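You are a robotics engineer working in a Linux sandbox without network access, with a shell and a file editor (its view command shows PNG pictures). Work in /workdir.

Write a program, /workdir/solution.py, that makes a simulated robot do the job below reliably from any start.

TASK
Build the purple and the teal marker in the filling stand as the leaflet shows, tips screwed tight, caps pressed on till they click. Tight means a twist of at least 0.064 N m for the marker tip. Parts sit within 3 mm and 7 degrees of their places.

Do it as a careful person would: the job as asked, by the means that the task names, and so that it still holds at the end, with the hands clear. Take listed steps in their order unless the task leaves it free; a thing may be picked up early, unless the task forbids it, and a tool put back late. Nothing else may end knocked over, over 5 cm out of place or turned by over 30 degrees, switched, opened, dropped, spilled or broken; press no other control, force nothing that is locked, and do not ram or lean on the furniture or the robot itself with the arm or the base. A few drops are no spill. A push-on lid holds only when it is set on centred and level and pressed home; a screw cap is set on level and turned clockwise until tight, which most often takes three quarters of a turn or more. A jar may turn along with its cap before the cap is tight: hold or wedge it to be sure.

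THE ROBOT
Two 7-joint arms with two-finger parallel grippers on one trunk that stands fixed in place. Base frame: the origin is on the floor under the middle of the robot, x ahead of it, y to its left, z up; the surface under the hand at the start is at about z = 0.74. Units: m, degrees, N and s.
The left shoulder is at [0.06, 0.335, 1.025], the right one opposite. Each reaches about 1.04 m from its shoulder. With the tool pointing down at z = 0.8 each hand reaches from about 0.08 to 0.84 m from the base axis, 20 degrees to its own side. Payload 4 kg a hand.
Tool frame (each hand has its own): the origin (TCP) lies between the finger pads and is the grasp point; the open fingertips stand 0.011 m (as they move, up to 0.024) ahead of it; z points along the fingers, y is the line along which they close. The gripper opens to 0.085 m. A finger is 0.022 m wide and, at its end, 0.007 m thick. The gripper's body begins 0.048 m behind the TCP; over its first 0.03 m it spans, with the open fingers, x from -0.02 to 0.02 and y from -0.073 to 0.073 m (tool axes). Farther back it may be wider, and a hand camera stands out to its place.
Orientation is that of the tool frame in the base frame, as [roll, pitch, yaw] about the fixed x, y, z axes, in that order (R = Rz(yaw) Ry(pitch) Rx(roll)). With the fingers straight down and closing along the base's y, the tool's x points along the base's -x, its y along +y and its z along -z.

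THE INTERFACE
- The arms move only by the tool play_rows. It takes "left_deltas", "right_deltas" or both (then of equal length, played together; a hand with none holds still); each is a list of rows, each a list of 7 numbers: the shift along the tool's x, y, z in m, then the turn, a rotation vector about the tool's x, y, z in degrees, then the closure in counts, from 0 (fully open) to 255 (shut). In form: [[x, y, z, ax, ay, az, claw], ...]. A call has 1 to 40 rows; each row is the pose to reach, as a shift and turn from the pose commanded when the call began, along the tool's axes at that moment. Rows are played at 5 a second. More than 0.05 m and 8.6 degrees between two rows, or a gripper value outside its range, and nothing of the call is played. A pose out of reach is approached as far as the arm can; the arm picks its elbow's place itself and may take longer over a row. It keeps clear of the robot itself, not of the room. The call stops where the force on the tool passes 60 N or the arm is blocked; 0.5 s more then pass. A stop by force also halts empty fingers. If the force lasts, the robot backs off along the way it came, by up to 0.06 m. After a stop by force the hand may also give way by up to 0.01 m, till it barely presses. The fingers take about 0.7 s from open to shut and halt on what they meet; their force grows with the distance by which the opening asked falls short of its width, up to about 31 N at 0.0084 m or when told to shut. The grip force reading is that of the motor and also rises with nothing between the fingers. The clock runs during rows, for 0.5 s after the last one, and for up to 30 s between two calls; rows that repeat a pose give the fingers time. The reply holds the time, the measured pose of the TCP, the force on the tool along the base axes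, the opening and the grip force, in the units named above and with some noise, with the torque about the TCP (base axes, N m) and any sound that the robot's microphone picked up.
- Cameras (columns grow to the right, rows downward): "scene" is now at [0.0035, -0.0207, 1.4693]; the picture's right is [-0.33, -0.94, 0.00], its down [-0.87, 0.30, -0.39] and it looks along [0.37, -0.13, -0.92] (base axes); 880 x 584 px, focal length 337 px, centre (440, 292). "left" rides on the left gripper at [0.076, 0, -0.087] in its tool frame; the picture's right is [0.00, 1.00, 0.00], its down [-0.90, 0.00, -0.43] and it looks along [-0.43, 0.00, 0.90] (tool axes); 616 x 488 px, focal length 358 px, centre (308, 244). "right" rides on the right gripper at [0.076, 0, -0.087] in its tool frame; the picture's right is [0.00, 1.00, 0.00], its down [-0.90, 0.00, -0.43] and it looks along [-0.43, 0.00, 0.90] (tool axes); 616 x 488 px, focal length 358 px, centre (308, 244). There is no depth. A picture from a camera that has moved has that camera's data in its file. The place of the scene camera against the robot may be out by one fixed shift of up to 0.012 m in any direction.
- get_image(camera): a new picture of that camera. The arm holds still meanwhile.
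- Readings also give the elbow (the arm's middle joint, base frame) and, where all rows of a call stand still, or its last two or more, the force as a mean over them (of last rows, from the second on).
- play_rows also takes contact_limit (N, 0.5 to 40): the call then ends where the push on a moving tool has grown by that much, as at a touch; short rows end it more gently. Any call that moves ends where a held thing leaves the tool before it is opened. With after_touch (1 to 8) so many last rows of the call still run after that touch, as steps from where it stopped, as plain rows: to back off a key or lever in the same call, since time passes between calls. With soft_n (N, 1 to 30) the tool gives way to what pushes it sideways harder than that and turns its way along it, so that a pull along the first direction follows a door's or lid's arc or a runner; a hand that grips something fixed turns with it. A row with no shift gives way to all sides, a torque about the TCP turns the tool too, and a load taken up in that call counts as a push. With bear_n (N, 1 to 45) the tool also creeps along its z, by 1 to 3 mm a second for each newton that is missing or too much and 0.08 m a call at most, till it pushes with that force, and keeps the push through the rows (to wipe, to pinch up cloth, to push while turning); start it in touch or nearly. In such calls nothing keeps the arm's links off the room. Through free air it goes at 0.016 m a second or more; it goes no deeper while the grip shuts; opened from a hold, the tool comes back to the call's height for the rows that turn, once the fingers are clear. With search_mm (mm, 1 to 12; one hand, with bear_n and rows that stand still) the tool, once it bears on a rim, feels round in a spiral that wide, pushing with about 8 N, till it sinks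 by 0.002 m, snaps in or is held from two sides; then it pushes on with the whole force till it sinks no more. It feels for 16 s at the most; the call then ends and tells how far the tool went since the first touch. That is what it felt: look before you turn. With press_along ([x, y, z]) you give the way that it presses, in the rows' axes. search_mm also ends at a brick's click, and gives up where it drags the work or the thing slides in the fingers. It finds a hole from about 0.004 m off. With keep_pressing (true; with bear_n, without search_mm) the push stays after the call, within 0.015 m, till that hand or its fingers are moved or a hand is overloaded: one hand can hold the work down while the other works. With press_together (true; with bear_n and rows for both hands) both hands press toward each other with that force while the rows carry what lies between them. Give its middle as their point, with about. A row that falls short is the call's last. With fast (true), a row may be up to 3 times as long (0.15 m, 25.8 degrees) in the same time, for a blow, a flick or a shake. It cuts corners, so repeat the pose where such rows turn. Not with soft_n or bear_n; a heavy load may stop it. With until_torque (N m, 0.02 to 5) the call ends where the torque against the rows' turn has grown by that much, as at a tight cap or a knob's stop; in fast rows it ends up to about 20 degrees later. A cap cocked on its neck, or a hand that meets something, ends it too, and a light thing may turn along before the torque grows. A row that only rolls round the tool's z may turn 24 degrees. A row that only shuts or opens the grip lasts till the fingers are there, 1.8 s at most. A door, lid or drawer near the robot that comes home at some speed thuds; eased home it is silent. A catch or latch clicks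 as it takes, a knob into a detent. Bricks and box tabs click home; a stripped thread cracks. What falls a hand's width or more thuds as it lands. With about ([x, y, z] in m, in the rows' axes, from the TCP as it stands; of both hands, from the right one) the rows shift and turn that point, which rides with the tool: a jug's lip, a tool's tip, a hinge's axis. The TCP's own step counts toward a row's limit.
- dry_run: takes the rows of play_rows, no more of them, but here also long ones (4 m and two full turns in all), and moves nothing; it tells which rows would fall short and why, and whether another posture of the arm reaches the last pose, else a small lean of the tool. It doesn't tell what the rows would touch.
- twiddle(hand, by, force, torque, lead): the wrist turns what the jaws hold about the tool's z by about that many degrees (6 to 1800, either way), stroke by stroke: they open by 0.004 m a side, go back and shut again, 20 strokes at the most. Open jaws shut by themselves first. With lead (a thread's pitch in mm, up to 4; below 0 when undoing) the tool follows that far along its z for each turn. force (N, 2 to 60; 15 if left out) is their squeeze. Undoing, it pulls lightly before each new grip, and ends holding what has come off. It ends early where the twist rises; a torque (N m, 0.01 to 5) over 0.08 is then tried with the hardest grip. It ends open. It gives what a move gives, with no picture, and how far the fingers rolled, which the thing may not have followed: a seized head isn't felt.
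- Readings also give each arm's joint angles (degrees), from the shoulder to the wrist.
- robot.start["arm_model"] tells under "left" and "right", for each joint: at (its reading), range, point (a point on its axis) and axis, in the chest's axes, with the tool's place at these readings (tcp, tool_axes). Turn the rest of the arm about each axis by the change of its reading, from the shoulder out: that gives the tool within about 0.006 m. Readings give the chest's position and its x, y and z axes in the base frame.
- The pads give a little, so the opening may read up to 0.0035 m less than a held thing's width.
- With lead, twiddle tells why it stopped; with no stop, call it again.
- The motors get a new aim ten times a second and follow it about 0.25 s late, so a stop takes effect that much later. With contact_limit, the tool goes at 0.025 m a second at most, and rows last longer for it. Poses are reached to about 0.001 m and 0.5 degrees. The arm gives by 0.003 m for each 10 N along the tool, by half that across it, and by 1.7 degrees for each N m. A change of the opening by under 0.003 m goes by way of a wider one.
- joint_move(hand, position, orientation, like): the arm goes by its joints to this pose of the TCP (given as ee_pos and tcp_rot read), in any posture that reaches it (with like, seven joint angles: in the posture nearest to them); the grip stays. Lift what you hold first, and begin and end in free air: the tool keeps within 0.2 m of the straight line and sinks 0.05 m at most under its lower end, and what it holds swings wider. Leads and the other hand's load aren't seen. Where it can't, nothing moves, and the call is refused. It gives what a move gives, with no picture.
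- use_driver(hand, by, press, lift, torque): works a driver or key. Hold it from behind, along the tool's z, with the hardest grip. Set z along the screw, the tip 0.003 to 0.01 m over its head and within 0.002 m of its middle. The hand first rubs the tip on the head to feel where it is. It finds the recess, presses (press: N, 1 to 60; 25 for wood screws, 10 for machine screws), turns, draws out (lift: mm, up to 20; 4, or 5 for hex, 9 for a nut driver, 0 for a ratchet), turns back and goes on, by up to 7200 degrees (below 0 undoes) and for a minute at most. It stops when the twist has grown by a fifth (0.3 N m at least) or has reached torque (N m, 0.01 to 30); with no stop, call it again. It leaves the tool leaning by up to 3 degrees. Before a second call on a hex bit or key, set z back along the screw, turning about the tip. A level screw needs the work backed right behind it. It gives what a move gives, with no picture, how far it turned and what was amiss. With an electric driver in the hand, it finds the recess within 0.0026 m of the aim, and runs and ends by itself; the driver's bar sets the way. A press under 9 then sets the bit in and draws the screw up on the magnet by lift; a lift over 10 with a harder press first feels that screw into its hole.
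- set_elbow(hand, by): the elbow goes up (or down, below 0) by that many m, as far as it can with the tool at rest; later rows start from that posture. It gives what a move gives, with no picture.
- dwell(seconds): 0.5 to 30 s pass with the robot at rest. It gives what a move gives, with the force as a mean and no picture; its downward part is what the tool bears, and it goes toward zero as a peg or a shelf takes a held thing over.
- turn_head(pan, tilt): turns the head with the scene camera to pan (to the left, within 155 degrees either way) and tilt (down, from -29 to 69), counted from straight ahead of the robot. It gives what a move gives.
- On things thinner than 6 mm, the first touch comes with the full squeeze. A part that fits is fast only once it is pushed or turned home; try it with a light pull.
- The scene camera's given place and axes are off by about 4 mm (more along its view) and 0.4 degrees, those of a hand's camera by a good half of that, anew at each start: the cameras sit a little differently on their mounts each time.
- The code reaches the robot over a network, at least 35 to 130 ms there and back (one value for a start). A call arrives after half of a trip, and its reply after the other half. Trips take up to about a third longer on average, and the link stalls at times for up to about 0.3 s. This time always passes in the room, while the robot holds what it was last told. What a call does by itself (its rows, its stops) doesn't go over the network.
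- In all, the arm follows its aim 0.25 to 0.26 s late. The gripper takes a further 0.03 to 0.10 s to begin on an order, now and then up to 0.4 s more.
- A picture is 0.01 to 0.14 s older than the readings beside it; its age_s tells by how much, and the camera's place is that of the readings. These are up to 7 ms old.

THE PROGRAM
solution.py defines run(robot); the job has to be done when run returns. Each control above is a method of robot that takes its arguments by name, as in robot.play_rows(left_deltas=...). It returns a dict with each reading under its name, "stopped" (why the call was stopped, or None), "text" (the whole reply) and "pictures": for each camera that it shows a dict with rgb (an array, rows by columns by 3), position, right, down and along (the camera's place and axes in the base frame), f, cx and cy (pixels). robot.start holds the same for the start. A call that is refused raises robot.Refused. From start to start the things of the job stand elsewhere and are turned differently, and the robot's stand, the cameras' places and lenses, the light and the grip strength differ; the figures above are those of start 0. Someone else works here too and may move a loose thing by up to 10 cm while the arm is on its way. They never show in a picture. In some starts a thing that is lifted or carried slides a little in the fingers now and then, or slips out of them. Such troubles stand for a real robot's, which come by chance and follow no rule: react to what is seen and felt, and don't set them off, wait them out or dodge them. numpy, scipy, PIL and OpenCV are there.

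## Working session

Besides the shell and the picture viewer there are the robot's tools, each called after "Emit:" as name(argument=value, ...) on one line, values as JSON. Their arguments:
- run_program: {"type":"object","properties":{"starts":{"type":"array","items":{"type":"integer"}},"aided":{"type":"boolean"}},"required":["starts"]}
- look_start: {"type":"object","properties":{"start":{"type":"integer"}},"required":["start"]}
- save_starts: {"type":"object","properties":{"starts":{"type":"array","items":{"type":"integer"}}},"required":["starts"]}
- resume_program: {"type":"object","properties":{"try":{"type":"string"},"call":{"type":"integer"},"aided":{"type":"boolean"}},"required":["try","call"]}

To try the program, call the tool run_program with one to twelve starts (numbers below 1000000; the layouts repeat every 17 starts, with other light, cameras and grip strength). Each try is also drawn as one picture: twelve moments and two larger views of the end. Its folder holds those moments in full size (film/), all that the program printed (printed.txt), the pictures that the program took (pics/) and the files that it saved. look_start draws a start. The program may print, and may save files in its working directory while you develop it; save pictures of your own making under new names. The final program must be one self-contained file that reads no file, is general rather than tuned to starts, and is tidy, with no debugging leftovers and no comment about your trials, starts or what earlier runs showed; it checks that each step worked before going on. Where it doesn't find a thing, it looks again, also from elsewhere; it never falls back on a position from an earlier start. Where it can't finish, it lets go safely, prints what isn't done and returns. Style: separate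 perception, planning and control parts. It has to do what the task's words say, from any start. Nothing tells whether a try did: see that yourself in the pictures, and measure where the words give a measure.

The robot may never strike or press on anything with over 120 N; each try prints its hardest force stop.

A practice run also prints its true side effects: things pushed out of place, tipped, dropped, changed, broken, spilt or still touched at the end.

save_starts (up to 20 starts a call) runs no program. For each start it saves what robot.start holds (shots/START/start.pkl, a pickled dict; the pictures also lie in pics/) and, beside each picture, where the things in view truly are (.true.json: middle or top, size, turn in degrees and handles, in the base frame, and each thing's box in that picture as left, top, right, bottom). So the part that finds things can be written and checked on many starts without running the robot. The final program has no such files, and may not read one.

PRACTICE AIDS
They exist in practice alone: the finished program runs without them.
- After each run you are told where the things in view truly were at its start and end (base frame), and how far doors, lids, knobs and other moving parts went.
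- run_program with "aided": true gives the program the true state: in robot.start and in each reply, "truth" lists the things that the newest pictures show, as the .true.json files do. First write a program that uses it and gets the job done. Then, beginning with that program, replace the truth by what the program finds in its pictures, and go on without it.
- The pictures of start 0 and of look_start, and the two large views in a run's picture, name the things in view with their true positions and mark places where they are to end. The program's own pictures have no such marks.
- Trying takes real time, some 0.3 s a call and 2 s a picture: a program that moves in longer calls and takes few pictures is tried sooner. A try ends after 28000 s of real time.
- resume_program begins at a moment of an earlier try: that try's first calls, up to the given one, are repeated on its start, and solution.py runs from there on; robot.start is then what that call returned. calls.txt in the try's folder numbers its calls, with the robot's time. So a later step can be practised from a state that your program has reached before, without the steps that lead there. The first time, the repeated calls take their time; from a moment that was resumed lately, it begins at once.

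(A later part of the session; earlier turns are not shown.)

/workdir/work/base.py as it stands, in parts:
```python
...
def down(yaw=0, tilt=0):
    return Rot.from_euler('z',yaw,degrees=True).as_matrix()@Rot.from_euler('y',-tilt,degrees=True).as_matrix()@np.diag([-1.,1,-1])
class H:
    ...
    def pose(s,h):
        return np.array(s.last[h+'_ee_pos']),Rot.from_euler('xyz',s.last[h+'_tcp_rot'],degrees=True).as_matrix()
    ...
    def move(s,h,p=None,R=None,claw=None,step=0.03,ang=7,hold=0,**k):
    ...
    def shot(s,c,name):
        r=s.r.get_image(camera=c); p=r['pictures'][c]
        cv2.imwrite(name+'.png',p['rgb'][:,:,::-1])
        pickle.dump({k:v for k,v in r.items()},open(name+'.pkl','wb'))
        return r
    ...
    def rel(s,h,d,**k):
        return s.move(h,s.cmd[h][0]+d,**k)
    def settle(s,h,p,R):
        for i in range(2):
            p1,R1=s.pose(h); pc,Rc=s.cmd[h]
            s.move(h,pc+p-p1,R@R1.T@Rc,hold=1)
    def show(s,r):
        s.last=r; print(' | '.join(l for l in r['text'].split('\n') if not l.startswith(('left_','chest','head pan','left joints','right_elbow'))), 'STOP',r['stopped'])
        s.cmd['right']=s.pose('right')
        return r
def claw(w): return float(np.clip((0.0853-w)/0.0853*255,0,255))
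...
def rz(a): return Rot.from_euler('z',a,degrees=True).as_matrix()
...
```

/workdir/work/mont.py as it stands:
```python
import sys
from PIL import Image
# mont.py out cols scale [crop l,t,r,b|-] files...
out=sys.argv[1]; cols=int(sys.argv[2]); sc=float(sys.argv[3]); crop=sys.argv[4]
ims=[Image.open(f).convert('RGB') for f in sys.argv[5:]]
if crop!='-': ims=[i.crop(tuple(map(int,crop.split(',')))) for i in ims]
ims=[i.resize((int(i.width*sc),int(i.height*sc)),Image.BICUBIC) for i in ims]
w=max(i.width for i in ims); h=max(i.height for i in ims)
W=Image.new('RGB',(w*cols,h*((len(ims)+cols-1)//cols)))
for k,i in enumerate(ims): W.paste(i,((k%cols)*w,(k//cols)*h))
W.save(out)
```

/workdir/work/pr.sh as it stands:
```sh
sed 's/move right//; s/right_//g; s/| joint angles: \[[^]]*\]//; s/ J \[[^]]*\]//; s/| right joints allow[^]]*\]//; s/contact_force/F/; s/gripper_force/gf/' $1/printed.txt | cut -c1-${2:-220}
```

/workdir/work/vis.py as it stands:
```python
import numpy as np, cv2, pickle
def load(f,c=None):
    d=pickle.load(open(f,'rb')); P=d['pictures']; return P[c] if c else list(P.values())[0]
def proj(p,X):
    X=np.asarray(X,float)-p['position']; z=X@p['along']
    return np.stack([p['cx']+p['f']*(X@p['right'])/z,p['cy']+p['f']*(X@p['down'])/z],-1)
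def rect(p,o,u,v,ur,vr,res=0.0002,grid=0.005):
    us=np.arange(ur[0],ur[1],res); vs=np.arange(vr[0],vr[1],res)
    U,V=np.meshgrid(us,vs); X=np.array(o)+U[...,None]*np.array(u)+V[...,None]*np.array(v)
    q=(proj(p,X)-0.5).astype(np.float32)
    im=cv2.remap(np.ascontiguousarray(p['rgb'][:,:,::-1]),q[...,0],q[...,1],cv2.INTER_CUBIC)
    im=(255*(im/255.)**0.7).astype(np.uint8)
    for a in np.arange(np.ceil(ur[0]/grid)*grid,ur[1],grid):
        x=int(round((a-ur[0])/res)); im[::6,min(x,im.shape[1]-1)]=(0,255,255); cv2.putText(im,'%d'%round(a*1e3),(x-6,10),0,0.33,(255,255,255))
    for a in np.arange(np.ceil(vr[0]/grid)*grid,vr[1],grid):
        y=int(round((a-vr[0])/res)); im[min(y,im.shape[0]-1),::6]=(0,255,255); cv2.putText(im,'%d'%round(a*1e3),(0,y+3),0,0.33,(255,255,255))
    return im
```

Emit:
resume_program(try="008_start0", call=164, aided=true)

```text
start 0: the program ran to its end; ended at 327 s after 92 calls; force stops 0; side effects: mk tip purple is still touched; picture: runs/009_start0/film.png
truly, at the start (base frame, m): filling stand middle [0.428, 0.077, 0.759], turned 178.0 degrees; marker barrel middle [0.472, -0.019, 0.751], turned -82.0 degrees; ink cartridge middle [0.66, -0.006, 0.79], turned -69.0 degrees; marker barrel middle [0.54, -0.123, 0.751], turned -102.0 degrees; ink cartridge middle [0.64, 0.047, 0.79], turned -69.0 degrees; marker tip middle [0.696, -0.086, 0.767], turned -105.0 degrees; marker cap middle [0.619, -0.081, 0.756], turned -79.0 degrees; marker tip middle [0.731, 0.063, 0.767], turned 117.0 degrees; marker cap middle [0.641, -0.256, 0.756], turned 163.0 degrees; communion board middle [0.55, 0.295, 0.752], turned -90.0 degrees; communion cup middle [0.68, 0.185, 0.759], turned -90.0 degrees; communion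 cup middle [0.675, 0.25, 0.759], turned -90.0 degrees; cartridge block middle [0.65, 0.02, 0.754], turned -69.0 degrees; communion cup middle [0.68, 0.315, 0.759], turned -90.0 degrees; communion cup middle [0.675, 0.38, 0.759], turned -90.0 degrees; brass cross middle [0.69, 0.445, 0.792], turned -90.0 degrees
truly, at the end (base frame, m): filling stand middle [0.445, 0.11, 0.759], turned 122.0 degrees; marker barrel middle [0.467, 0.077, 0.791], turned -151.0 degrees; marker barrel middle [0.54, -0.123, 0.751], turned -102.0 degrees; marker tip middle [0.468, 0.077, 0.852], turned 131.0 degrees; marker cap middle [0.619, -0.081, 0.756], turned -79.0 degrees; marker cap middle [0.641, -0.256, 0.756], turned 163.0 degrees; cartridge block middle [0.651, 0.02, 0.754], turned -68.0 degrees; communion board middle [0.55, 0.295, 0.752], turned -90.0 degrees; communion cup middle [0.68, 0.185, 0.759], turned -90.0 degrees; communion cup middle [0.675, 0.25, 0.759], turned -90.0 degrees; communion cup middle [0.68, 0.315, 0.759], turned -90.0 degrees; flask cap middle [0.515, 0.485, 0.748], turned 90.0 degrees; juice flask middle [0.605, 0.485, 0.779], turned -90.0 degrees; communion cup middle [0.675, 0.38, 0.759], turned -90.0 degrees; bread tin middle [0.605, 0.56, 0.755], turned -90.0 degrees; brass cross middle [0.69, 0.445, 0.792], turned -90.0 degrees
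move right t 243.9 p [0.4677 0.0764 0.8477] err mm [ 0.   0.  -0.1] deg [-0.  -0.  -0.1] F [0.2, -0.3, -0.3] M [0.02, -0.02, -0.02] open 0.0399 0.0 J [17.6, 62.7, -64.6, 72.4, 55.6, 77.2, -45.7] None
move right t 244.9 p [0.4669 0.0767 0.8537] err mm [-0.8  0.3 -0.1] deg [0. 0. 0.] F [0.6, -0.3, -0.8] M [-0.01, 0.01, -0.02] open 0.0399 0.0 J [17.7, 62.2, -64.8, 72.2, 55.2, 77.6, -45.6] None
move right t 246.1 p [0.4669 0.0767 0.8536] err mm [-0.8  0.3 -0.2] deg [-0.  -0.  -0.1] F [-0.9, -0.1, 0.7] M [0.02, 0.01, 0.0] open 0.0233 31.1 J [17.7, 62.2, -64.8, 72.2, 55.2, 77.6, -45.6] None
27.8 [0.0, -0.01, 0.02, 0.03] 0.01 [178.0, -93.0, -105.0] []
22.0 [0.01, -0.01, 0.03, 0.01] 0.01 [178.0, -94.0, -111.0] []
15.9 [-0.03, 0.06, -0.04, 0.04] 0.008 [178.0, -93.0, -117.0] []
10.0 [-0.01, 0.01, 0.01, 0.0] 0.002 [178.0, -93.0, -123.0] []
3.9 [-0.01, 0.0, 0.03, -0.01] 0.002 [178.0, -93.0, -129.0] []
-2.2 [0.02, 0.0, 0.03, 0.02] 0.018 [178.0, -93.0, -135.0] []
-8.1 [-0.01, 0.0, 0.0, 0.01] 0.0 [178.0, -94.0, -141.0] []
-14.0 [0.0, 0.03, 0.03, 0.03] 0.022 [178.0, -94.0, -147.0] []
-20.2 [0.06, 0.04, 0.05, 0.02] 0.042 [178.0, -94.0, -153.0] []
-26.1 [0.1, 0.1, 0.07, 0.07] 0.085 [178.0, -94.0, -159.0] []
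-31.7 [0.13, 0.12, 0.1, 0.1] 0.112 [178.0, -94.0, -165.0] []
-37.8 [0.17, 0.12, 0.12, 0.14] 0.138 [178.0, -94.0, -171.0] []
-43.3 [0.43, 0.4, 0.43, 0.41] 0.418 [176.0, -98.0, -176.0] []
-49.3 [0.31, 0.28, 0.32, 0.37] 0.32 [170.0, -103.0, 178.0] []
-55.5 [0.32, 0.32, 0.36, 0.3] 0.325 [163.0, -110.0, 172.0] []
-61.5 [0.36, 0.35, 0.31, 0.34] 0.34 [158.0, -115.0, 166.0] []
-67.5 [0.3, 0.32, 0.31, 0.3] 0.308 [152.0, -121.0, 160.0] []
-73.5 [0.29, 0.28, 0.32, 0.28] 0.293 [146.0, -127.0, 154.0] []
-79.6 [0.3, 0.3, 0.29, 0.31] 0.3 [140.0, -133.0, 148.0] []
-85.7 [0.31, 0.35, 0.31, 0.29] 0.315 [134.0, -139.0, 143.0] []
-91.6 [0.27, 0.32, 0.34, 0.3] 0.308 [128.0, -145.0, 137.0] []
-97.5 [0.33, 0.37, 0.32, 0.35] 0.342 [122.0, -151.0, 131.0] []
```

```bash
cd /workdir
sed -n 212,217p runs/009_start0/calls.txt
cat work/base.py > solution.py; cat >> solution.py <<'EOF'
def run(robot):
    b=H(robot); h='right'; b.claw[h]=255
    print(b.last['right_tcp_rot'])
    top=b.cmd[h][0].copy()
    b.move(h,*b.cmd[h],claw=claw(0.04),hold=1)
    b.rel(h,[0,0,0.06],hold=1); b.shot(h,'tipon')
    p,R=b.cmd[h]
    b.move(h,p,rz(100)@R,ang=20); b.move(h,p,down(0),ang=20,hold=1); b.shot(h,'tipon2')
    c=np.array([.61913,-.08136,.74]); p=c+[0,0,0.031]
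    b.move(h,p+[0,0,0.12],down(0))
    b.move(h,p,hold=1); b.settle(h,p,down(0))
    b.move(h,*b.cmd[h],claw=255,hold=1); b.shot(h,'gripped')
    pg,Rg=b.pose(h); c[1]=pg[1]; rel_p=Rg.T@(c-pg)
    b.rel(h,[-0.02,0,0.16],hold=1)
    p2=np.array([.4677,.0765,0.884])-Rg@rel_p
    b.move(h,p2+[0,0,0.02],Rg,hold=1)
    b.move(h,p2,Rg,hold=1); b.settle(h,p2,Rg); b.shot(h,'over')
    b.rel(h,[0,0,-0.036],contact_limit=3,step=0.003); b.shot(h,'on')
    for i in range(16):
        r=b.rel(h,[0,0,-0.001],hold=2)
        if r['right_contact_force'][2]>32: break
    b.shot(h,'pressed')
    b.rel(h,[0,0,0.008],hold=2)
    for i in range(4): b.rel(h,[0,0,0.001],hold=2)
    b.move(h,*b.cmd[h],claw=claw(0.04),hold=1)
    b.rel(h,[0,0,0.05],hold=1); b.shot(h,'done')
EOF
```

```text
212 287.6 s play_rows
213 288.4 s play_rows
214 289.1 s play_rows
215 289.9 s play_rows
216 291.3 s play_rows
217 292.0 s play_rows
```

Emit:
resume_program(try="009_start0", call=215, aided=true)

```text
start 0: the program ran to its end; ended at 342 s after 45 calls; force stops 0; side effects: none; picture: runs/010_start0/film.png
truly, at the start (base frame, m): filling stand middle [0.428, 0.077, 0.759], turned 178.0 degrees; marker barrel middle [0.472, -0.019, 0.751], turned -82.0 degrees; ink cartridge middle [0.66, -0.006, 0.79], turned -69.0 degrees; marker barrel middle [0.54, -0.123, 0.751], turned -102.0 degrees; ink cartridge middle [0.64, 0.047, 0.79], turned -69.0 degrees; marker tip middle [0.696, -0.086, 0.767], turned -105.0 degrees; marker cap middle [0.619, -0.081, 0.756], turned -79.0 degrees; marker tip middle [0.731, 0.063, 0.767], turned 117.0 degrees; marker cap middle [0.641, -0.256, 0.756], turned 163.0 degrees; communion board middle [0.55, 0.295, 0.752], turned -90.0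 degrees; communion cup middle [0.68, 0.185, 0.759], turned -90.0 degrees; communion cup middle [0.675, 0.25, 0.759], turned -90.0 degrees; cartridge block middle [0.65, 0.02, 0.754], turned -69.0 degrees; communion cup middle [0.68, 0.315, 0.759], turned -90.0 degrees; communion cup middle [0.675, 0.38, 0.759], turned -90.0 degrees; brass cross middle [0.69, 0.445, 0.792], turned -90.0 degrees
truly, at the end (base frame, m): filling stand middle [0.428, 0.077, 0.759], turned 178.0 degrees; marker barrel middle [0.467, 0.076, 0.791], turned -92.0 degrees; marker barrel middle [0.54, -0.123, 0.751], turned -102.0 degrees; ink cartridge middle [0.641, 0.046, 0.79], turned -68.0 degrees; marker tip middle [0.467, 0.076, 0.852], turned -169.0 degrees; marker cap middle [0.467, 0.076, 0.869], turned -78.0 degrees; marker tip middle [0.731, 0.063, 0.767], turned 117.0 degrees; marker cap middle [0.641, -0.256, 0.756], turned 163.0 degrees; cartridge block middle [0.651, 0.02, 0.754], turned -68.0 degrees; communion cup middle [0.68, 0.185, 0.759], turned -90.0 degrees; communion board middle [0.55, 0.295, 0.752], turned -90.0 degrees; communion cup middle [0.675, 0.25, 0.759], turned -90.0 degrees; flask cap middle [0.515, 0.485, 0.748], turned 90.0 degrees; juice flask middle [0.605, 0.485, 0.779], turned -90.0 degrees; communion cup middle [0.68, 0.315, 0.759], turned -90.0 degrees; bread tin middle [0.605, 0.56, 0.755], turned -90.0 degrees
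[-0.1 -0.1  0. ] F [-0.6, -0.6, 16.3] M [-0.18, 0.1, 0.04] open 0.0225 30.6 J [15.2, 72.1, -88.7, 70.0, 72.7, 94.6, 94.5] None
move right t 329.1 p [0.4686 0.0767 0.8836] err mm [ 0.5  0.6 11.8] deg [-0.1 -0.1  0. ] F [-0.8, -1.9, 19.1] M [-0.21, 0.15, 0.02] open 0.0225 30.0 J [15.3, 72.1, -88.6, 69.8, 72.7, 94.7, 94.6] None
move right t 330.3 p [0.4687 0.0768 0.8836] err mm [ 0.6  0.7 12.8] deg [-0.1 -0.1  0. ] F [-1.4, -3.1, 20.2] M [-0.29, 0.16, 0.04] open 0.0225 30.6 J [15.3, 72.1, -88.6, 69.8, 72.7, 94.7, 94.6] None
move right t 331.4 p [0.4687 0.0765 0.8836] err mm [ 0.6  0.4 13.8] deg [ 0.  -0.1  0. ] F [0.1, -2.4, 23.5] M [-0.23, 0.1, 0.04] open 0.0225 30.9 J [15.1, 72.1, -88.6, 70.0, 72.6, 94.5, 94.6] None
move right t 332.6 p [0.4686 0.0769 0.8836] err mm [ 0.5  0.8 14.8] deg [-0.1 -0.1  0. ] F [-0.2, -3.3, 23.5] M [-0.31, 0.06, 0.02] open 0.0225 30.9 J [15.3, 72.1, -88.5, 69.8, 72.6, 94.6, 94.6] None
move right t 333.8 p [0.4687 0.0772 0.8833] err mm [ 0.6  1.1 15.5] deg [-0.1 -0.   0. ] F [-1.1, -2.7, 25.3] M [-0.31, 0.15, 0.01] open 0.0225 30.7 J [15.3, 72.1, -88.5, 69.6, 72.5, 94.6, 94.8] None
move right t 335.0 p [0.4684 0.0771 0.8834] err mm [0.3 1.  7.6] deg [-0.1 -0.   0. ] F [0.1, -1.3, 13.9] M [-0.22, -0.02, 0.02] open 0.0225 31.0 J [15.3, 72.0, -88.4, 69.7, 72.4, 94.5, 94.7] None
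move right t 336.2 p [0.4682 0.077  0.8834] err mm [0.1 0.9 6.6] deg [-0.1 -0.   0. ] F [0.5, -2.6, 11.7] M [-0.17, -0.03, 0.04] open 0.0225 31.2 J [15.3, 71.9, -88.4, 69.8, 72.4, 94.5, 94.6] None
move right t 337.3 p [0.4682 0.0768 0.8835] err mm [0.1 0.7 5.7] deg [-0.1 -0.   0. ] F [0.7, -1.4, 10.5] M [-0.11, -0.08, 0.03] open 0.0225 30.7 J [15.3, 71.9, -88.4, 69.9, 72.3, 94.4, 94.6] None
move right t 338.5 p [0.468  0.0767 0.8835] err mm [-0.1  0.6  4.7] deg [-0.1 -0.   0. ] F [1.1, -1.9, 8.4] M [-0.13, -0.11, 0.02] open 0.0225 30.8 J [15.2, 71.9, -88.3, 69.9, 72.3, 94.4, 94.5] None
move right t 339.6 p [0.4683 0.0765 0.8835] err mm [0.2 0.4 3.7] deg [-0.   0.1  0. ] F [-0.3, -0.8, 7.5] M [-0.08, -0.02, 0.02] open 0.0225 30.6 J [15.2, 71.9, -88.4, 69.8, 72.2, 94.4, 94.7] None
move right t 341.2 p [0.4682 0.0763 0.8836] err mm [0.1 0.2 3.8] deg [-0.   0.2  0. ] F [-0.1, -0.2, 0.0] M [0.0, 0.04, 0.0] open 0.0397 0.0 J [15.1, 71.9, -88.3, 69.8, 72.1, 94.4, 94.8] None
move right t 342.4 p [0.4682 0.0767 0.9303] err mm [0.1 0.6 0.5] deg [ 0.1  0.2 -0. ] F [0.6, -0.3, 0.5] M [-0.02, -0.01, -0.02] open 0.0397 0.2 J [16.1, 68.4, -90.0, 65.7, 69.7, 98.4, 96.8] None
```

```bash
cd /workdir; sh work/pr.sh runs/010_start0 170 | sed 's/deg \[[^]]*\]//' | tail -28; R=runs/010_start0;  python3 work/mont.py work/a.png 4 1.2 158,100,458,488 $R/{tipon,tipon2,gripped,over,on,pressed,done}.png
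```

```text
 t 309.8 p [0.4685 0.0758 0.9148] err mm [ 0.  -0.7 -0.8]  F [-0.1, -0.1, -0.2] M [0.01, 0.02, 0.01] open 0.0225 30.7 None
 t 310.7 p [0.4687 0.077  0.9163] err mm [ 0.3 -0.2 -0.1]  F [0.6, 0.0, 0.2] M [0.02, 0.01, -0.02] open 0.0225 30.5 None
 t 311.7 p [0.4689 0.0769 0.915 ] err mm [ 0.7  0.2 -0.7]  F [0.5, -0.7, -0.7] M [-0.01, 0.03, 0.0] open 0.0225 30.7 None
 t 315.0 p [0.4681 0.0761 0.8838] err mm [-0.1 -0.6  4.1]  F [0.2, 0.7, 0.3] M [0.02, 0.0, 0.02] open 0.0225 30.4 stopped in row 13 (right hand): the 
    >> ['heard: snap', "stopped in row 13 (right hand): the force on the tool changed by as much as was asked; the commanded pose now lies on the row's line, as far along
 t 316.3 p [0.4681 0.0762 0.8838] err mm [0.  0.1 1. ]  F [-0.3, -0.4, -0.8] M [0.02, -0.02, 0.0] open 0.0225 31.3 None
 t 317.4 p [0.4681 0.0763 0.8837] err mm [0.  0.2 1.9]  F [0.3, -0.3, 1.7] M [-0.03, 0.01, 0.01] open 0.0225 30.4 None
 t 318.6 p [0.4681 0.0763 0.8837] err mm [0.  0.2 2.9]  F [0.0, -0.7, 3.9] M [0.0, -0.01, -0.02] open 0.0225 30.8 None
 t 319.8 p [0.4684 0.0766 0.8839] err mm [0.3 0.5 4.1]  F [-0.5, -1.1, 6.2] M [-0.13, 0.02, 0.04] open 0.0225 31.1 None
 t 320.9 p [0.4684 0.0765 0.8838] err mm [0.3 0.4 5. ]  F [-0.3, -0.5, 8.1] M [-0.14, 0.01, 0.02] open 0.0225 30.3 None
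 t 322.1 p [0.4684 0.0764 0.8838] err mm [0.3 0.3 6. ]  F [0.3, -0.5, 9.4] M [-0.12, 0.07, -0.02] open 0.0225 31.1 None
 t 323.3 p [0.4684 0.0764 0.8838] err mm [0.3 0.3 7. ]  F [-1.1, -1.6, 12.1] M [-0.11, 0.12, -0.01] open 0.0225 30.4 None
 t 324.4 p [0.4685 0.0765 0.8837] err mm [0.4 0.4 7.9]  F [-1.0, -2.0, 14.0] M [-0.19, 0.11, 0.0] open 0.0225 31.0 None
 t 325.6 p [0.4685 0.0765 0.8837] err mm [0.4 0.4 8.9]  F [-0.7, -1.7, 14.4] M [-0.17, 0.12, 0.05] open 0.0225 30.3 None
 t 326.8 p [0.4685 0.0765 0.8837] err mm [0.4 0.4 9.9]  F [-0.8, -1.9, 16.2] M [-0.18, 0.11, 0.04] open 0.0225 30.9 None
 t 327.9 p [0.4685 0.0765 0.8837] err mm [ 0.4  0.4 10.9]  F [-0.6, -0.6, 16.3] M [-0.18, 0.1, 0.04] open 0.0225 30.6 None
 t 329.1 p [0.4686 0.0767 0.8836] err mm [ 0.5  0.6 11.8]  F [-0.8, -1.9, 19.1] M [-0.21, 0.15, 0.02] open 0.0225 30.0 None
 t 330.3 p [0.4687 0.0768 0.8836] err mm [ 0.6  0.7 12.8]  F [-1.4, -3.1, 20.2] M [-0.29, 0.16, 0.04] open 0.0225 30.6 None
 t 331.4 p [0.4687 0.0765 0.8836] err mm [ 0.6  0.4 13.8]  F [0.1, -2.4, 23.5] M [-0.23, 0.1, 0.04] open 0.0225 30.9 None
 t 332.6 p [0.4686 0.0769 0.8836] err mm [ 0.5  0.8 14.8]  F [-0.2, -3.3, 23.5] M [-0.31, 0.06, 0.02] open 0.0225 30.9 None
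 t 333.8 p [0.4687 0.0772 0.8833] err mm [ 0.6  1.1 15.5]  F [-1.1, -2.7, 25.3] M [-0.31, 0.15, 0.01] open 0.0225 30.7 None
 t 335.0 p [0.4684 0.0771 0.8834] err mm [0.3 1.  7.6]  F [0.1, -1.3, 13.9] M [-0.22, -0.02, 0.02] open 0.0225 31.0 None
 t 336.2 p [0.4682 0.077  0.8834] err mm [0.1 0.9 6.6]  F [0.5, -2.6, 11.7] M [-0.17, -0.03, 0.04] open 0.0225 31.2 None
 t 337.3 p [0.4682 0.0768 0.8835] err mm [0.1 0.7 5.7]  F [0.7, -1.4, 10.5] M [-0.11, -0.08, 0.03] open 0.0225 30.7 None
 t 338.5 p [0.468  0.0767 0.8835] err mm [-0.1  0.6  4.7]  F [1.1, -1.9, 8.4] M [-0.13, -0.11, 0.02] open 0.0225 30.8 None
 t 339.6 p [0.4683 0.0765 0.8835] err mm [0.2 0.4 3.7]  F [-0.3, -0.8, 7.5] M [-0.08, -0.02, 0.02] open 0.0225 30.6 None
 t 341.2 p [0.4682 0.0763 0.8836] err mm [0.1 0.2 3.8]  F [-0.1, -0.2, 0.0] M [0.0, 0.04, 0.0] open 0.0397 0.0 None
 t 342.4 p [0.4682 0.0767 0.9303] err mm [0.1 0.6 0.5]  F [0.6, -0.3, 0.5] M [-0.02, -0.01, -0.02] open 0.0397 0.2 None
```

View /workdir/work/a.png

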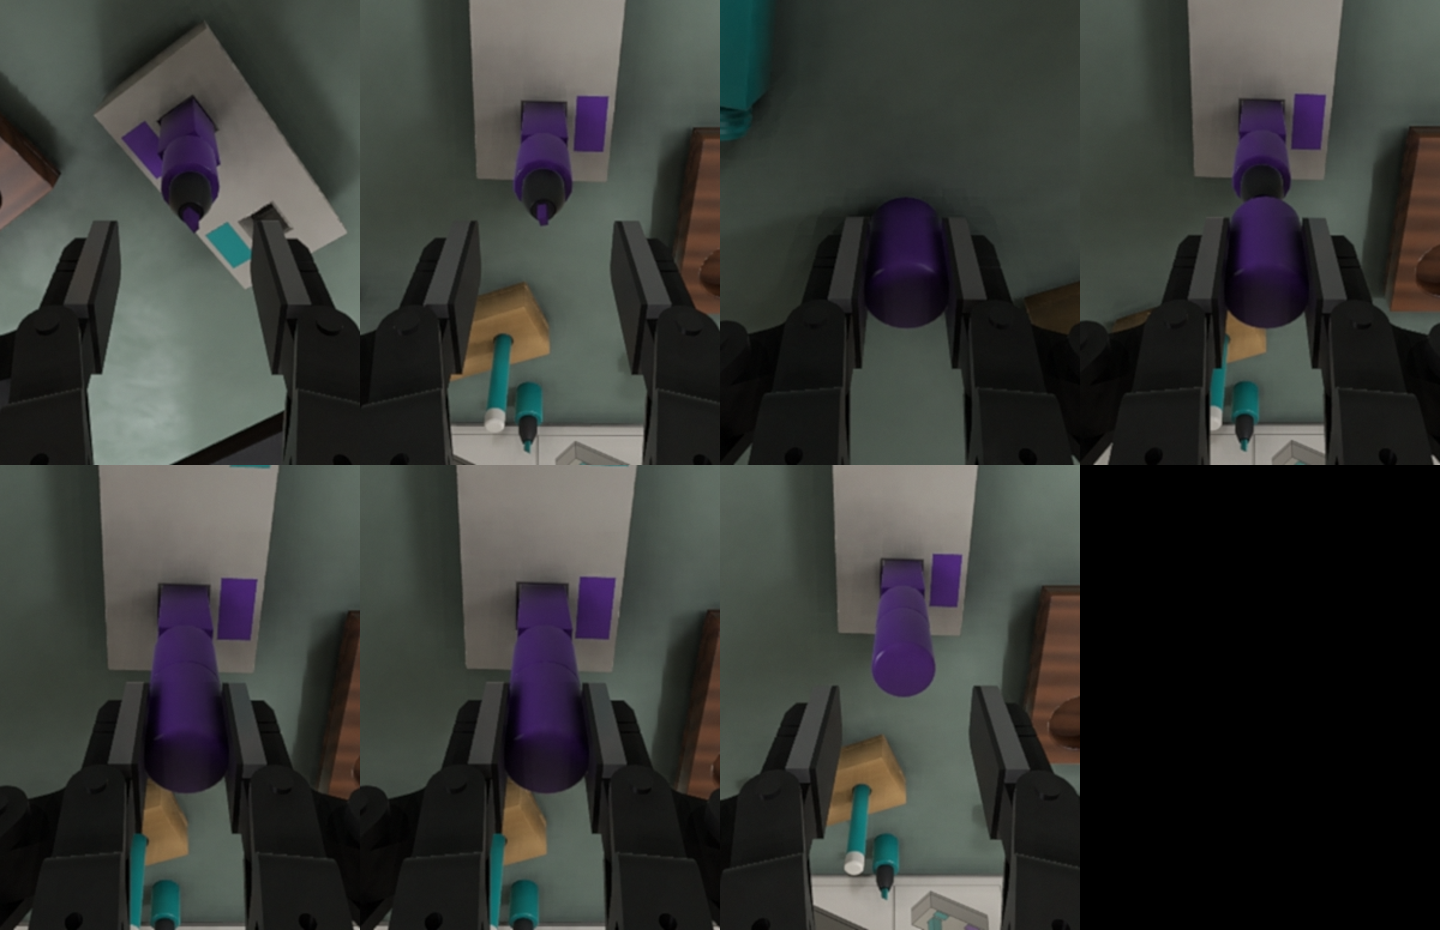

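```bash
cd /workdir
sed -n 88,95p runs/005_start0/calls.txt
cat work/base.py > solution.py; cat >> solution.py <<'EOF'
import time
def run(robot):
    b=H(robot); h='right'; b.claw[h]=255
    print(b.last['right_tcp_rot'],b.last['right_ee_pos'])
    b.move(h,*b.cmd[h],claw=claw(0.04),hold=1)
    p,R=b.cmd[h]
    b.move(h,p+[0,0,0.04],hold=1); b.shot(h,'rest')
    b.move(h,p+[0,0,0.002],rz(-40)@R,hold=1)
    for i in range(3):
        t=time.time()
        r=b.show(robot.twiddle(hand=h,by=1200,torque=0.12,lead=2.0,force=15))
        print(time.time()-t,[(t['name'],t['centre'],t['yaw']) for t in r['truth'] if t['name'] in ('filling stand','marker barrel','marker tip') and abs(t['centre'][0]-.45)<.04])
    b.show(robot.set_elbow(hand=h,by=0.3)); print(b.last['right_elbow'])
EOF
cd work; python3 -c "
from vis import *
p=load('../runs/003_start0/scene.pkl')
im=rect(p,[0,0,0.74],[0,-1,0],[-1,0,0],(-.7,.7),(-1.1,-0.1),0.0014,0.1)
c=cv2.imread('../runs/004_start0/clifted.png')[200:380,263:353]; c=cv2.resize((255*(c/255)**.6).astype(np.uint8),None,fx=im.shape[0]/180,fy=im.shape[0]/180,interpolation=cv2.INTER_CUBIC)
cv2.imwrite('a.png',np.hstack([im,c[:im.shape[0]]]))"
```

```text
88 94.6 s play_rows
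89 96.0 s play_rows
90 96.0 s get_image
91 98.0 s play_rows
92 99.9 s play_rows
93 101.9 s play_rows
94 103.8 s play_rows
95 105.7 s play_rows
```

Emit:
resume_program(try="005_start0", call=93, aided=true)

```text
start 0: the program ran to its end; ended at 205 s after 8 calls; force stops 0; side effects: none; picture: runs/011_start0/film.png
truly, at the start (base frame, m): filling stand middle [0.428, 0.077, 0.759], turned 178.0 degrees; marker barrel middle [0.472, -0.019, 0.751], turned -82.0 degrees; ink cartridge middle [0.66, -0.006, 0.79], turned -69.0 degrees; marker barrel middle [0.54, -0.123, 0.751], turned -102.0 degrees; ink cartridge middle [0.64, 0.047, 0.79], turned -69.0 degrees; marker tip middle [0.696, -0.086, 0.767], turned -105.0 degrees; marker cap middle [0.619, -0.081, 0.756], turned -79.0 degrees; marker tip middle [0.731, 0.063, 0.767], turned 117.0 degrees; marker cap middle [0.641, -0.256, 0.756], turned 163.0 degrees; communion board middle [0.55, 0.295, 0.752], turned -90.0 degrees; communion cup middle [0.68, 0.185, 0.759], turned -90.0 degrees; communion cup middle [0.675, 0.25, 0.759], turned -90.0 degrees; cartridge block middle [0.65, 0.02, 0.754], turned -69.0 degrees; communion cup middle [0.68, 0.315, 0.759], turned -90.0 degrees; communion cup middle [0.675, 0.38, 0.759], turned -90.0 degrees; brass cross middle [0.69, 0.445, 0.792], turned -90.0 degrees
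truly, at the end (base frame, m): filling stand middle [0.428, 0.077, 0.759], turned 177.0 degrees; marker barrel middle [0.468, 0.075, 0.791], turned -94.0 degrees; marker barrel middle [0.54, -0.123, 0.751], turned -102.0 degrees; ink cartridge middle [0.641, 0.046, 0.79], turned -68.0 degrees; marker tip middle [0.468, 0.075, 0.852], turned -172.0 degrees; marker cap middle [0.619, -0.081, 0.756], turned -79.0 degrees; marker cap middle [0.641, -0.256, 0.756], turned 163.0 degrees; cartridge block middle [0.651, 0.02, 0.754], turned -68.0 degrees; communion board middle [0.55, 0.295, 0.752], turned -90.0 degrees; communion cup middle [0.68, 0.185, 0.759], turned -90.0 degrees; communion cup middle [0.675, 0.25, 0.759], turned -90.0 degrees; flask cap middle [0.515, 0.485, 0.748], turned 90.0 degrees; communion cup middle [0.68, 0.315, 0.759], turned -90.0 degrees; juice flask middle [0.605, 0.485, 0.779], turned -90.0 degrees; communion cup middle [0.675, 0.38, 0.759], turned -90.0 degrees; bread tin middle [0.605, 0.56, 0.755], turned -90.0 degrees
1, 0.03, 0.0] open 0.0399 0.1 J [37.0, 44.3, -15.3, 69.9, 11.3, 67.2, 37.2] None
move right t 106.2 p [0.4676 0.077  0.8579] err mm [-0.5  0.8 -2. ] deg [-0.01  0.14  0.2 ] F [0.1, -0.2, -0.1] M [0.03, 0.0, 0.01] open 0.0399 0.1 J [42.0, 45.9, -5.3, 73.0, 4.1, 61.3, 2.2] None
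time: 167.7 | right_ee_pos: [0.4666, 0.0755, 0.8536] | right_tcp_rot: [-179.5, 0.9, -140.6] | right_contact_force: [0.5, -1.1, -1.0] | right_mean force: [0.09, -0.04, 0.23] | right_moment: [-0.02, -0.04, -0.02] | right_opening: 0.0353 | right_gripper_force: 0.1 | right_joint angles: [64.4, 48.8, 37.4, 76.3, -30.1, 63.9, -164.4] | fingers rolled: 910.0 | strokes: 6 STOP None
36.497676610946655 [('filling stand', [0.428, 0.077, 0.759], 178.0), ('marker barrel', [0.468, 0.076, 0.791], -93.0), ('marker tip', [0.468, 0.076, 0.853], -24.0)]
time: 192.9 | right_ee_pos: [0.4671, 0.0756, 0.8531] | right_tcp_rot: [-179.5, 0.1, -56.9] | right_contact_force: [-0.1, 0.2, 0.6] | right_mean force: [-0.1, 0.31, 0.03] | right_moment: [-0.01, 0.01, -0.03] | right_opening: 0.0353 | right_gripper_force: 0.1 | right_joint angles: [53.3, 45.8, 16.2, 75.1, -13.3, 60.4, -92.2] | fingers rolled: 143.0 | strokes: 3 | stopped: the twist at the wrist rose to the torque asked for STOP the twist at the wrist rose to the torque asked for
15.216874361038208 [('filling stand', [0.428, 0.077, 0.759], 178.0), ('marker barrel', [0.468, 0.075, 0.791], -91.0), ('marker tip', [0.468, 0.075, 0.852], -169.0)]
time: 203.8 | right_ee_pos: [0.4671, 0.0746, 0.8534] | right_tcp_rot: [-179.6, 0.2, -67.1] | right_contact_force: [-0.2, -0.7, -0.4] | right_mean force: [-0.03, -0.04, 0.02] | right_moment: [-0.02, -0.02, -0.01] | right_opening: 0.0352 | right_gripper_force: 0.0 | right_joint angles: [54.6, 46.0, 18.7, 75.2, -15.4, 60.8, -100.9] | fingers rolled: 3.0 | strokes: 2 | stopped: the twist at the wrist rose to the torque asked for STOP the twist at the wrist rose to the torque asked for
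6.072388172149658 [('filling stand', [0.428, 0.077, 0.759], 177.0), ('marker barrel', [0.468, 0.075, 0.791], -94.0), ('marker tip', [0.468, 0.075, 0.852], -172.0)]
time: 204.7 | right_ee_pos: [0.4671, 0.0746, 0.8534] | right_tcp_rot: [-179.6, 0.2, -67.1] | right_contact_force: [0.2, 0.0, 0.4] | right_moment: [0.0, -0.02, 0.0] | right_opening: 0.0352 | right_gripper_force: 0.1 | right_joint angles: [54.6, 46.0, 18.7, 75.2, -15.4, 60.8, -100.9] | right hand out of reach, approached as far as the arm can: row 1 STOP None
[0.2395, -0.086, 1.3159]
```

```bash
cd /workdir; sh work/pr.sh runs/011_start0 600 | sed 's/deg \[[^]]*\]//' | tail -28
```

```text
[-179.9, 0.0, 89.7] [0.4681, 0.0762, 0.8579]
 t 103.0 p [0.4681 0.0761 0.8558] err mm [ 0.  -0.1 -2.1]  F [0.4, -0.6, -0.5] M [-0.03, 0.0, -0.02] open 0.0399 0.1 None
 t 104.2 p [0.4678 0.0764 0.8971] err mm [-0.3  0.2 -0.8]  F [-1.1, -0.3, -0.2] M [0.01, 0.03, 0.0] open 0.0399 0.1 None
 t 106.2 p [0.4676 0.077  0.8579] err mm [-0.5  0.8 -2. ]  F [0.1, -0.2, -0.1] M [0.03, 0.0, 0.01] open 0.0399 0.1 None
time: 167.7 | ee_pos: [0.4666, 0.0755, 0.8536] | tcp_rot: [-179.5, 0.9, -140.6] | F: [0.5, -1.1, -1.0] | mean force: [0.09, -0.04, 0.23] | moment: [-0.02, -0.04, -0.02] | opening: 0.0353 | gf: 0.1  | fingers rolled: 910.0 | strokes: 6 STOP None
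36.497676610946655 [('filling stand', [0.428, 0.077, 0.759], 178.0), ('marker barrel', [0.468, 0.076, 0.791], -93.0), ('marker tip', [0.468, 0.076, 0.853], -24.0)]
time: 192.9 | ee_pos: [0.4671, 0.0756, 0.8531] | tcp_rot: [-179.5, 0.1, -56.9] | F: [-0.1, 0.2, 0.6] | mean force: [-0.1, 0.31, 0.03] | moment: [-0.01, 0.01, -0.03] | opening: 0.0353 | gf: 0.1  | fingers rolled: 143.0 | strokes: 3 | stopped: the twist at the wrist rose to the torque asked for STOP the twist at the wrist rose to the torque asked for
15.216874361038208 [('filling stand', [0.428, 0.077, 0.759], 178.0), ('marker barrel', [0.468, 0.075, 0.791], -91.0), ('marker tip', [0.468, 0.075, 0.852], -169.0)]
time: 203.8 | ee_pos: [0.4671, 0.0746, 0.8534] | tcp_rot: [-179.6, 0.2, -67.1] | F: [-0.2, -0.7, -0.4] | mean force: [-0.03, -0.04, 0.02] | moment: [-0.02, -0.02, -0.01] | opening: 0.0352 | gf: 0.0  | fingers rolled: 3.0 | strokes: 2 | stopped: the twist at the wrist rose to the torque asked for STOP the twist at the wrist rose to the torque asked for
6.072388172149658 [('filling stand', [0.428, 0.077, 0.759], 177.0), ('marker barrel', [0.468, 0.075, 0.791], -94.0), ('marker tip', [0.468, 0.075, 0.852], -172.0)]
time: 204.7 | ee_pos: [0.4671, 0.0746, 0.8534] | tcp_rot: [-179.6, 0.2, -67.1] | F: [0.2, 0.0, 0.4] | moment: [0.0, -0.02, 0.0] | opening: 0.0352 | gf: 0.1  | right hand out of reach, approached as far as the arm can: row 1 STOP None
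[0.2395, -0.086, 1.3159]
```

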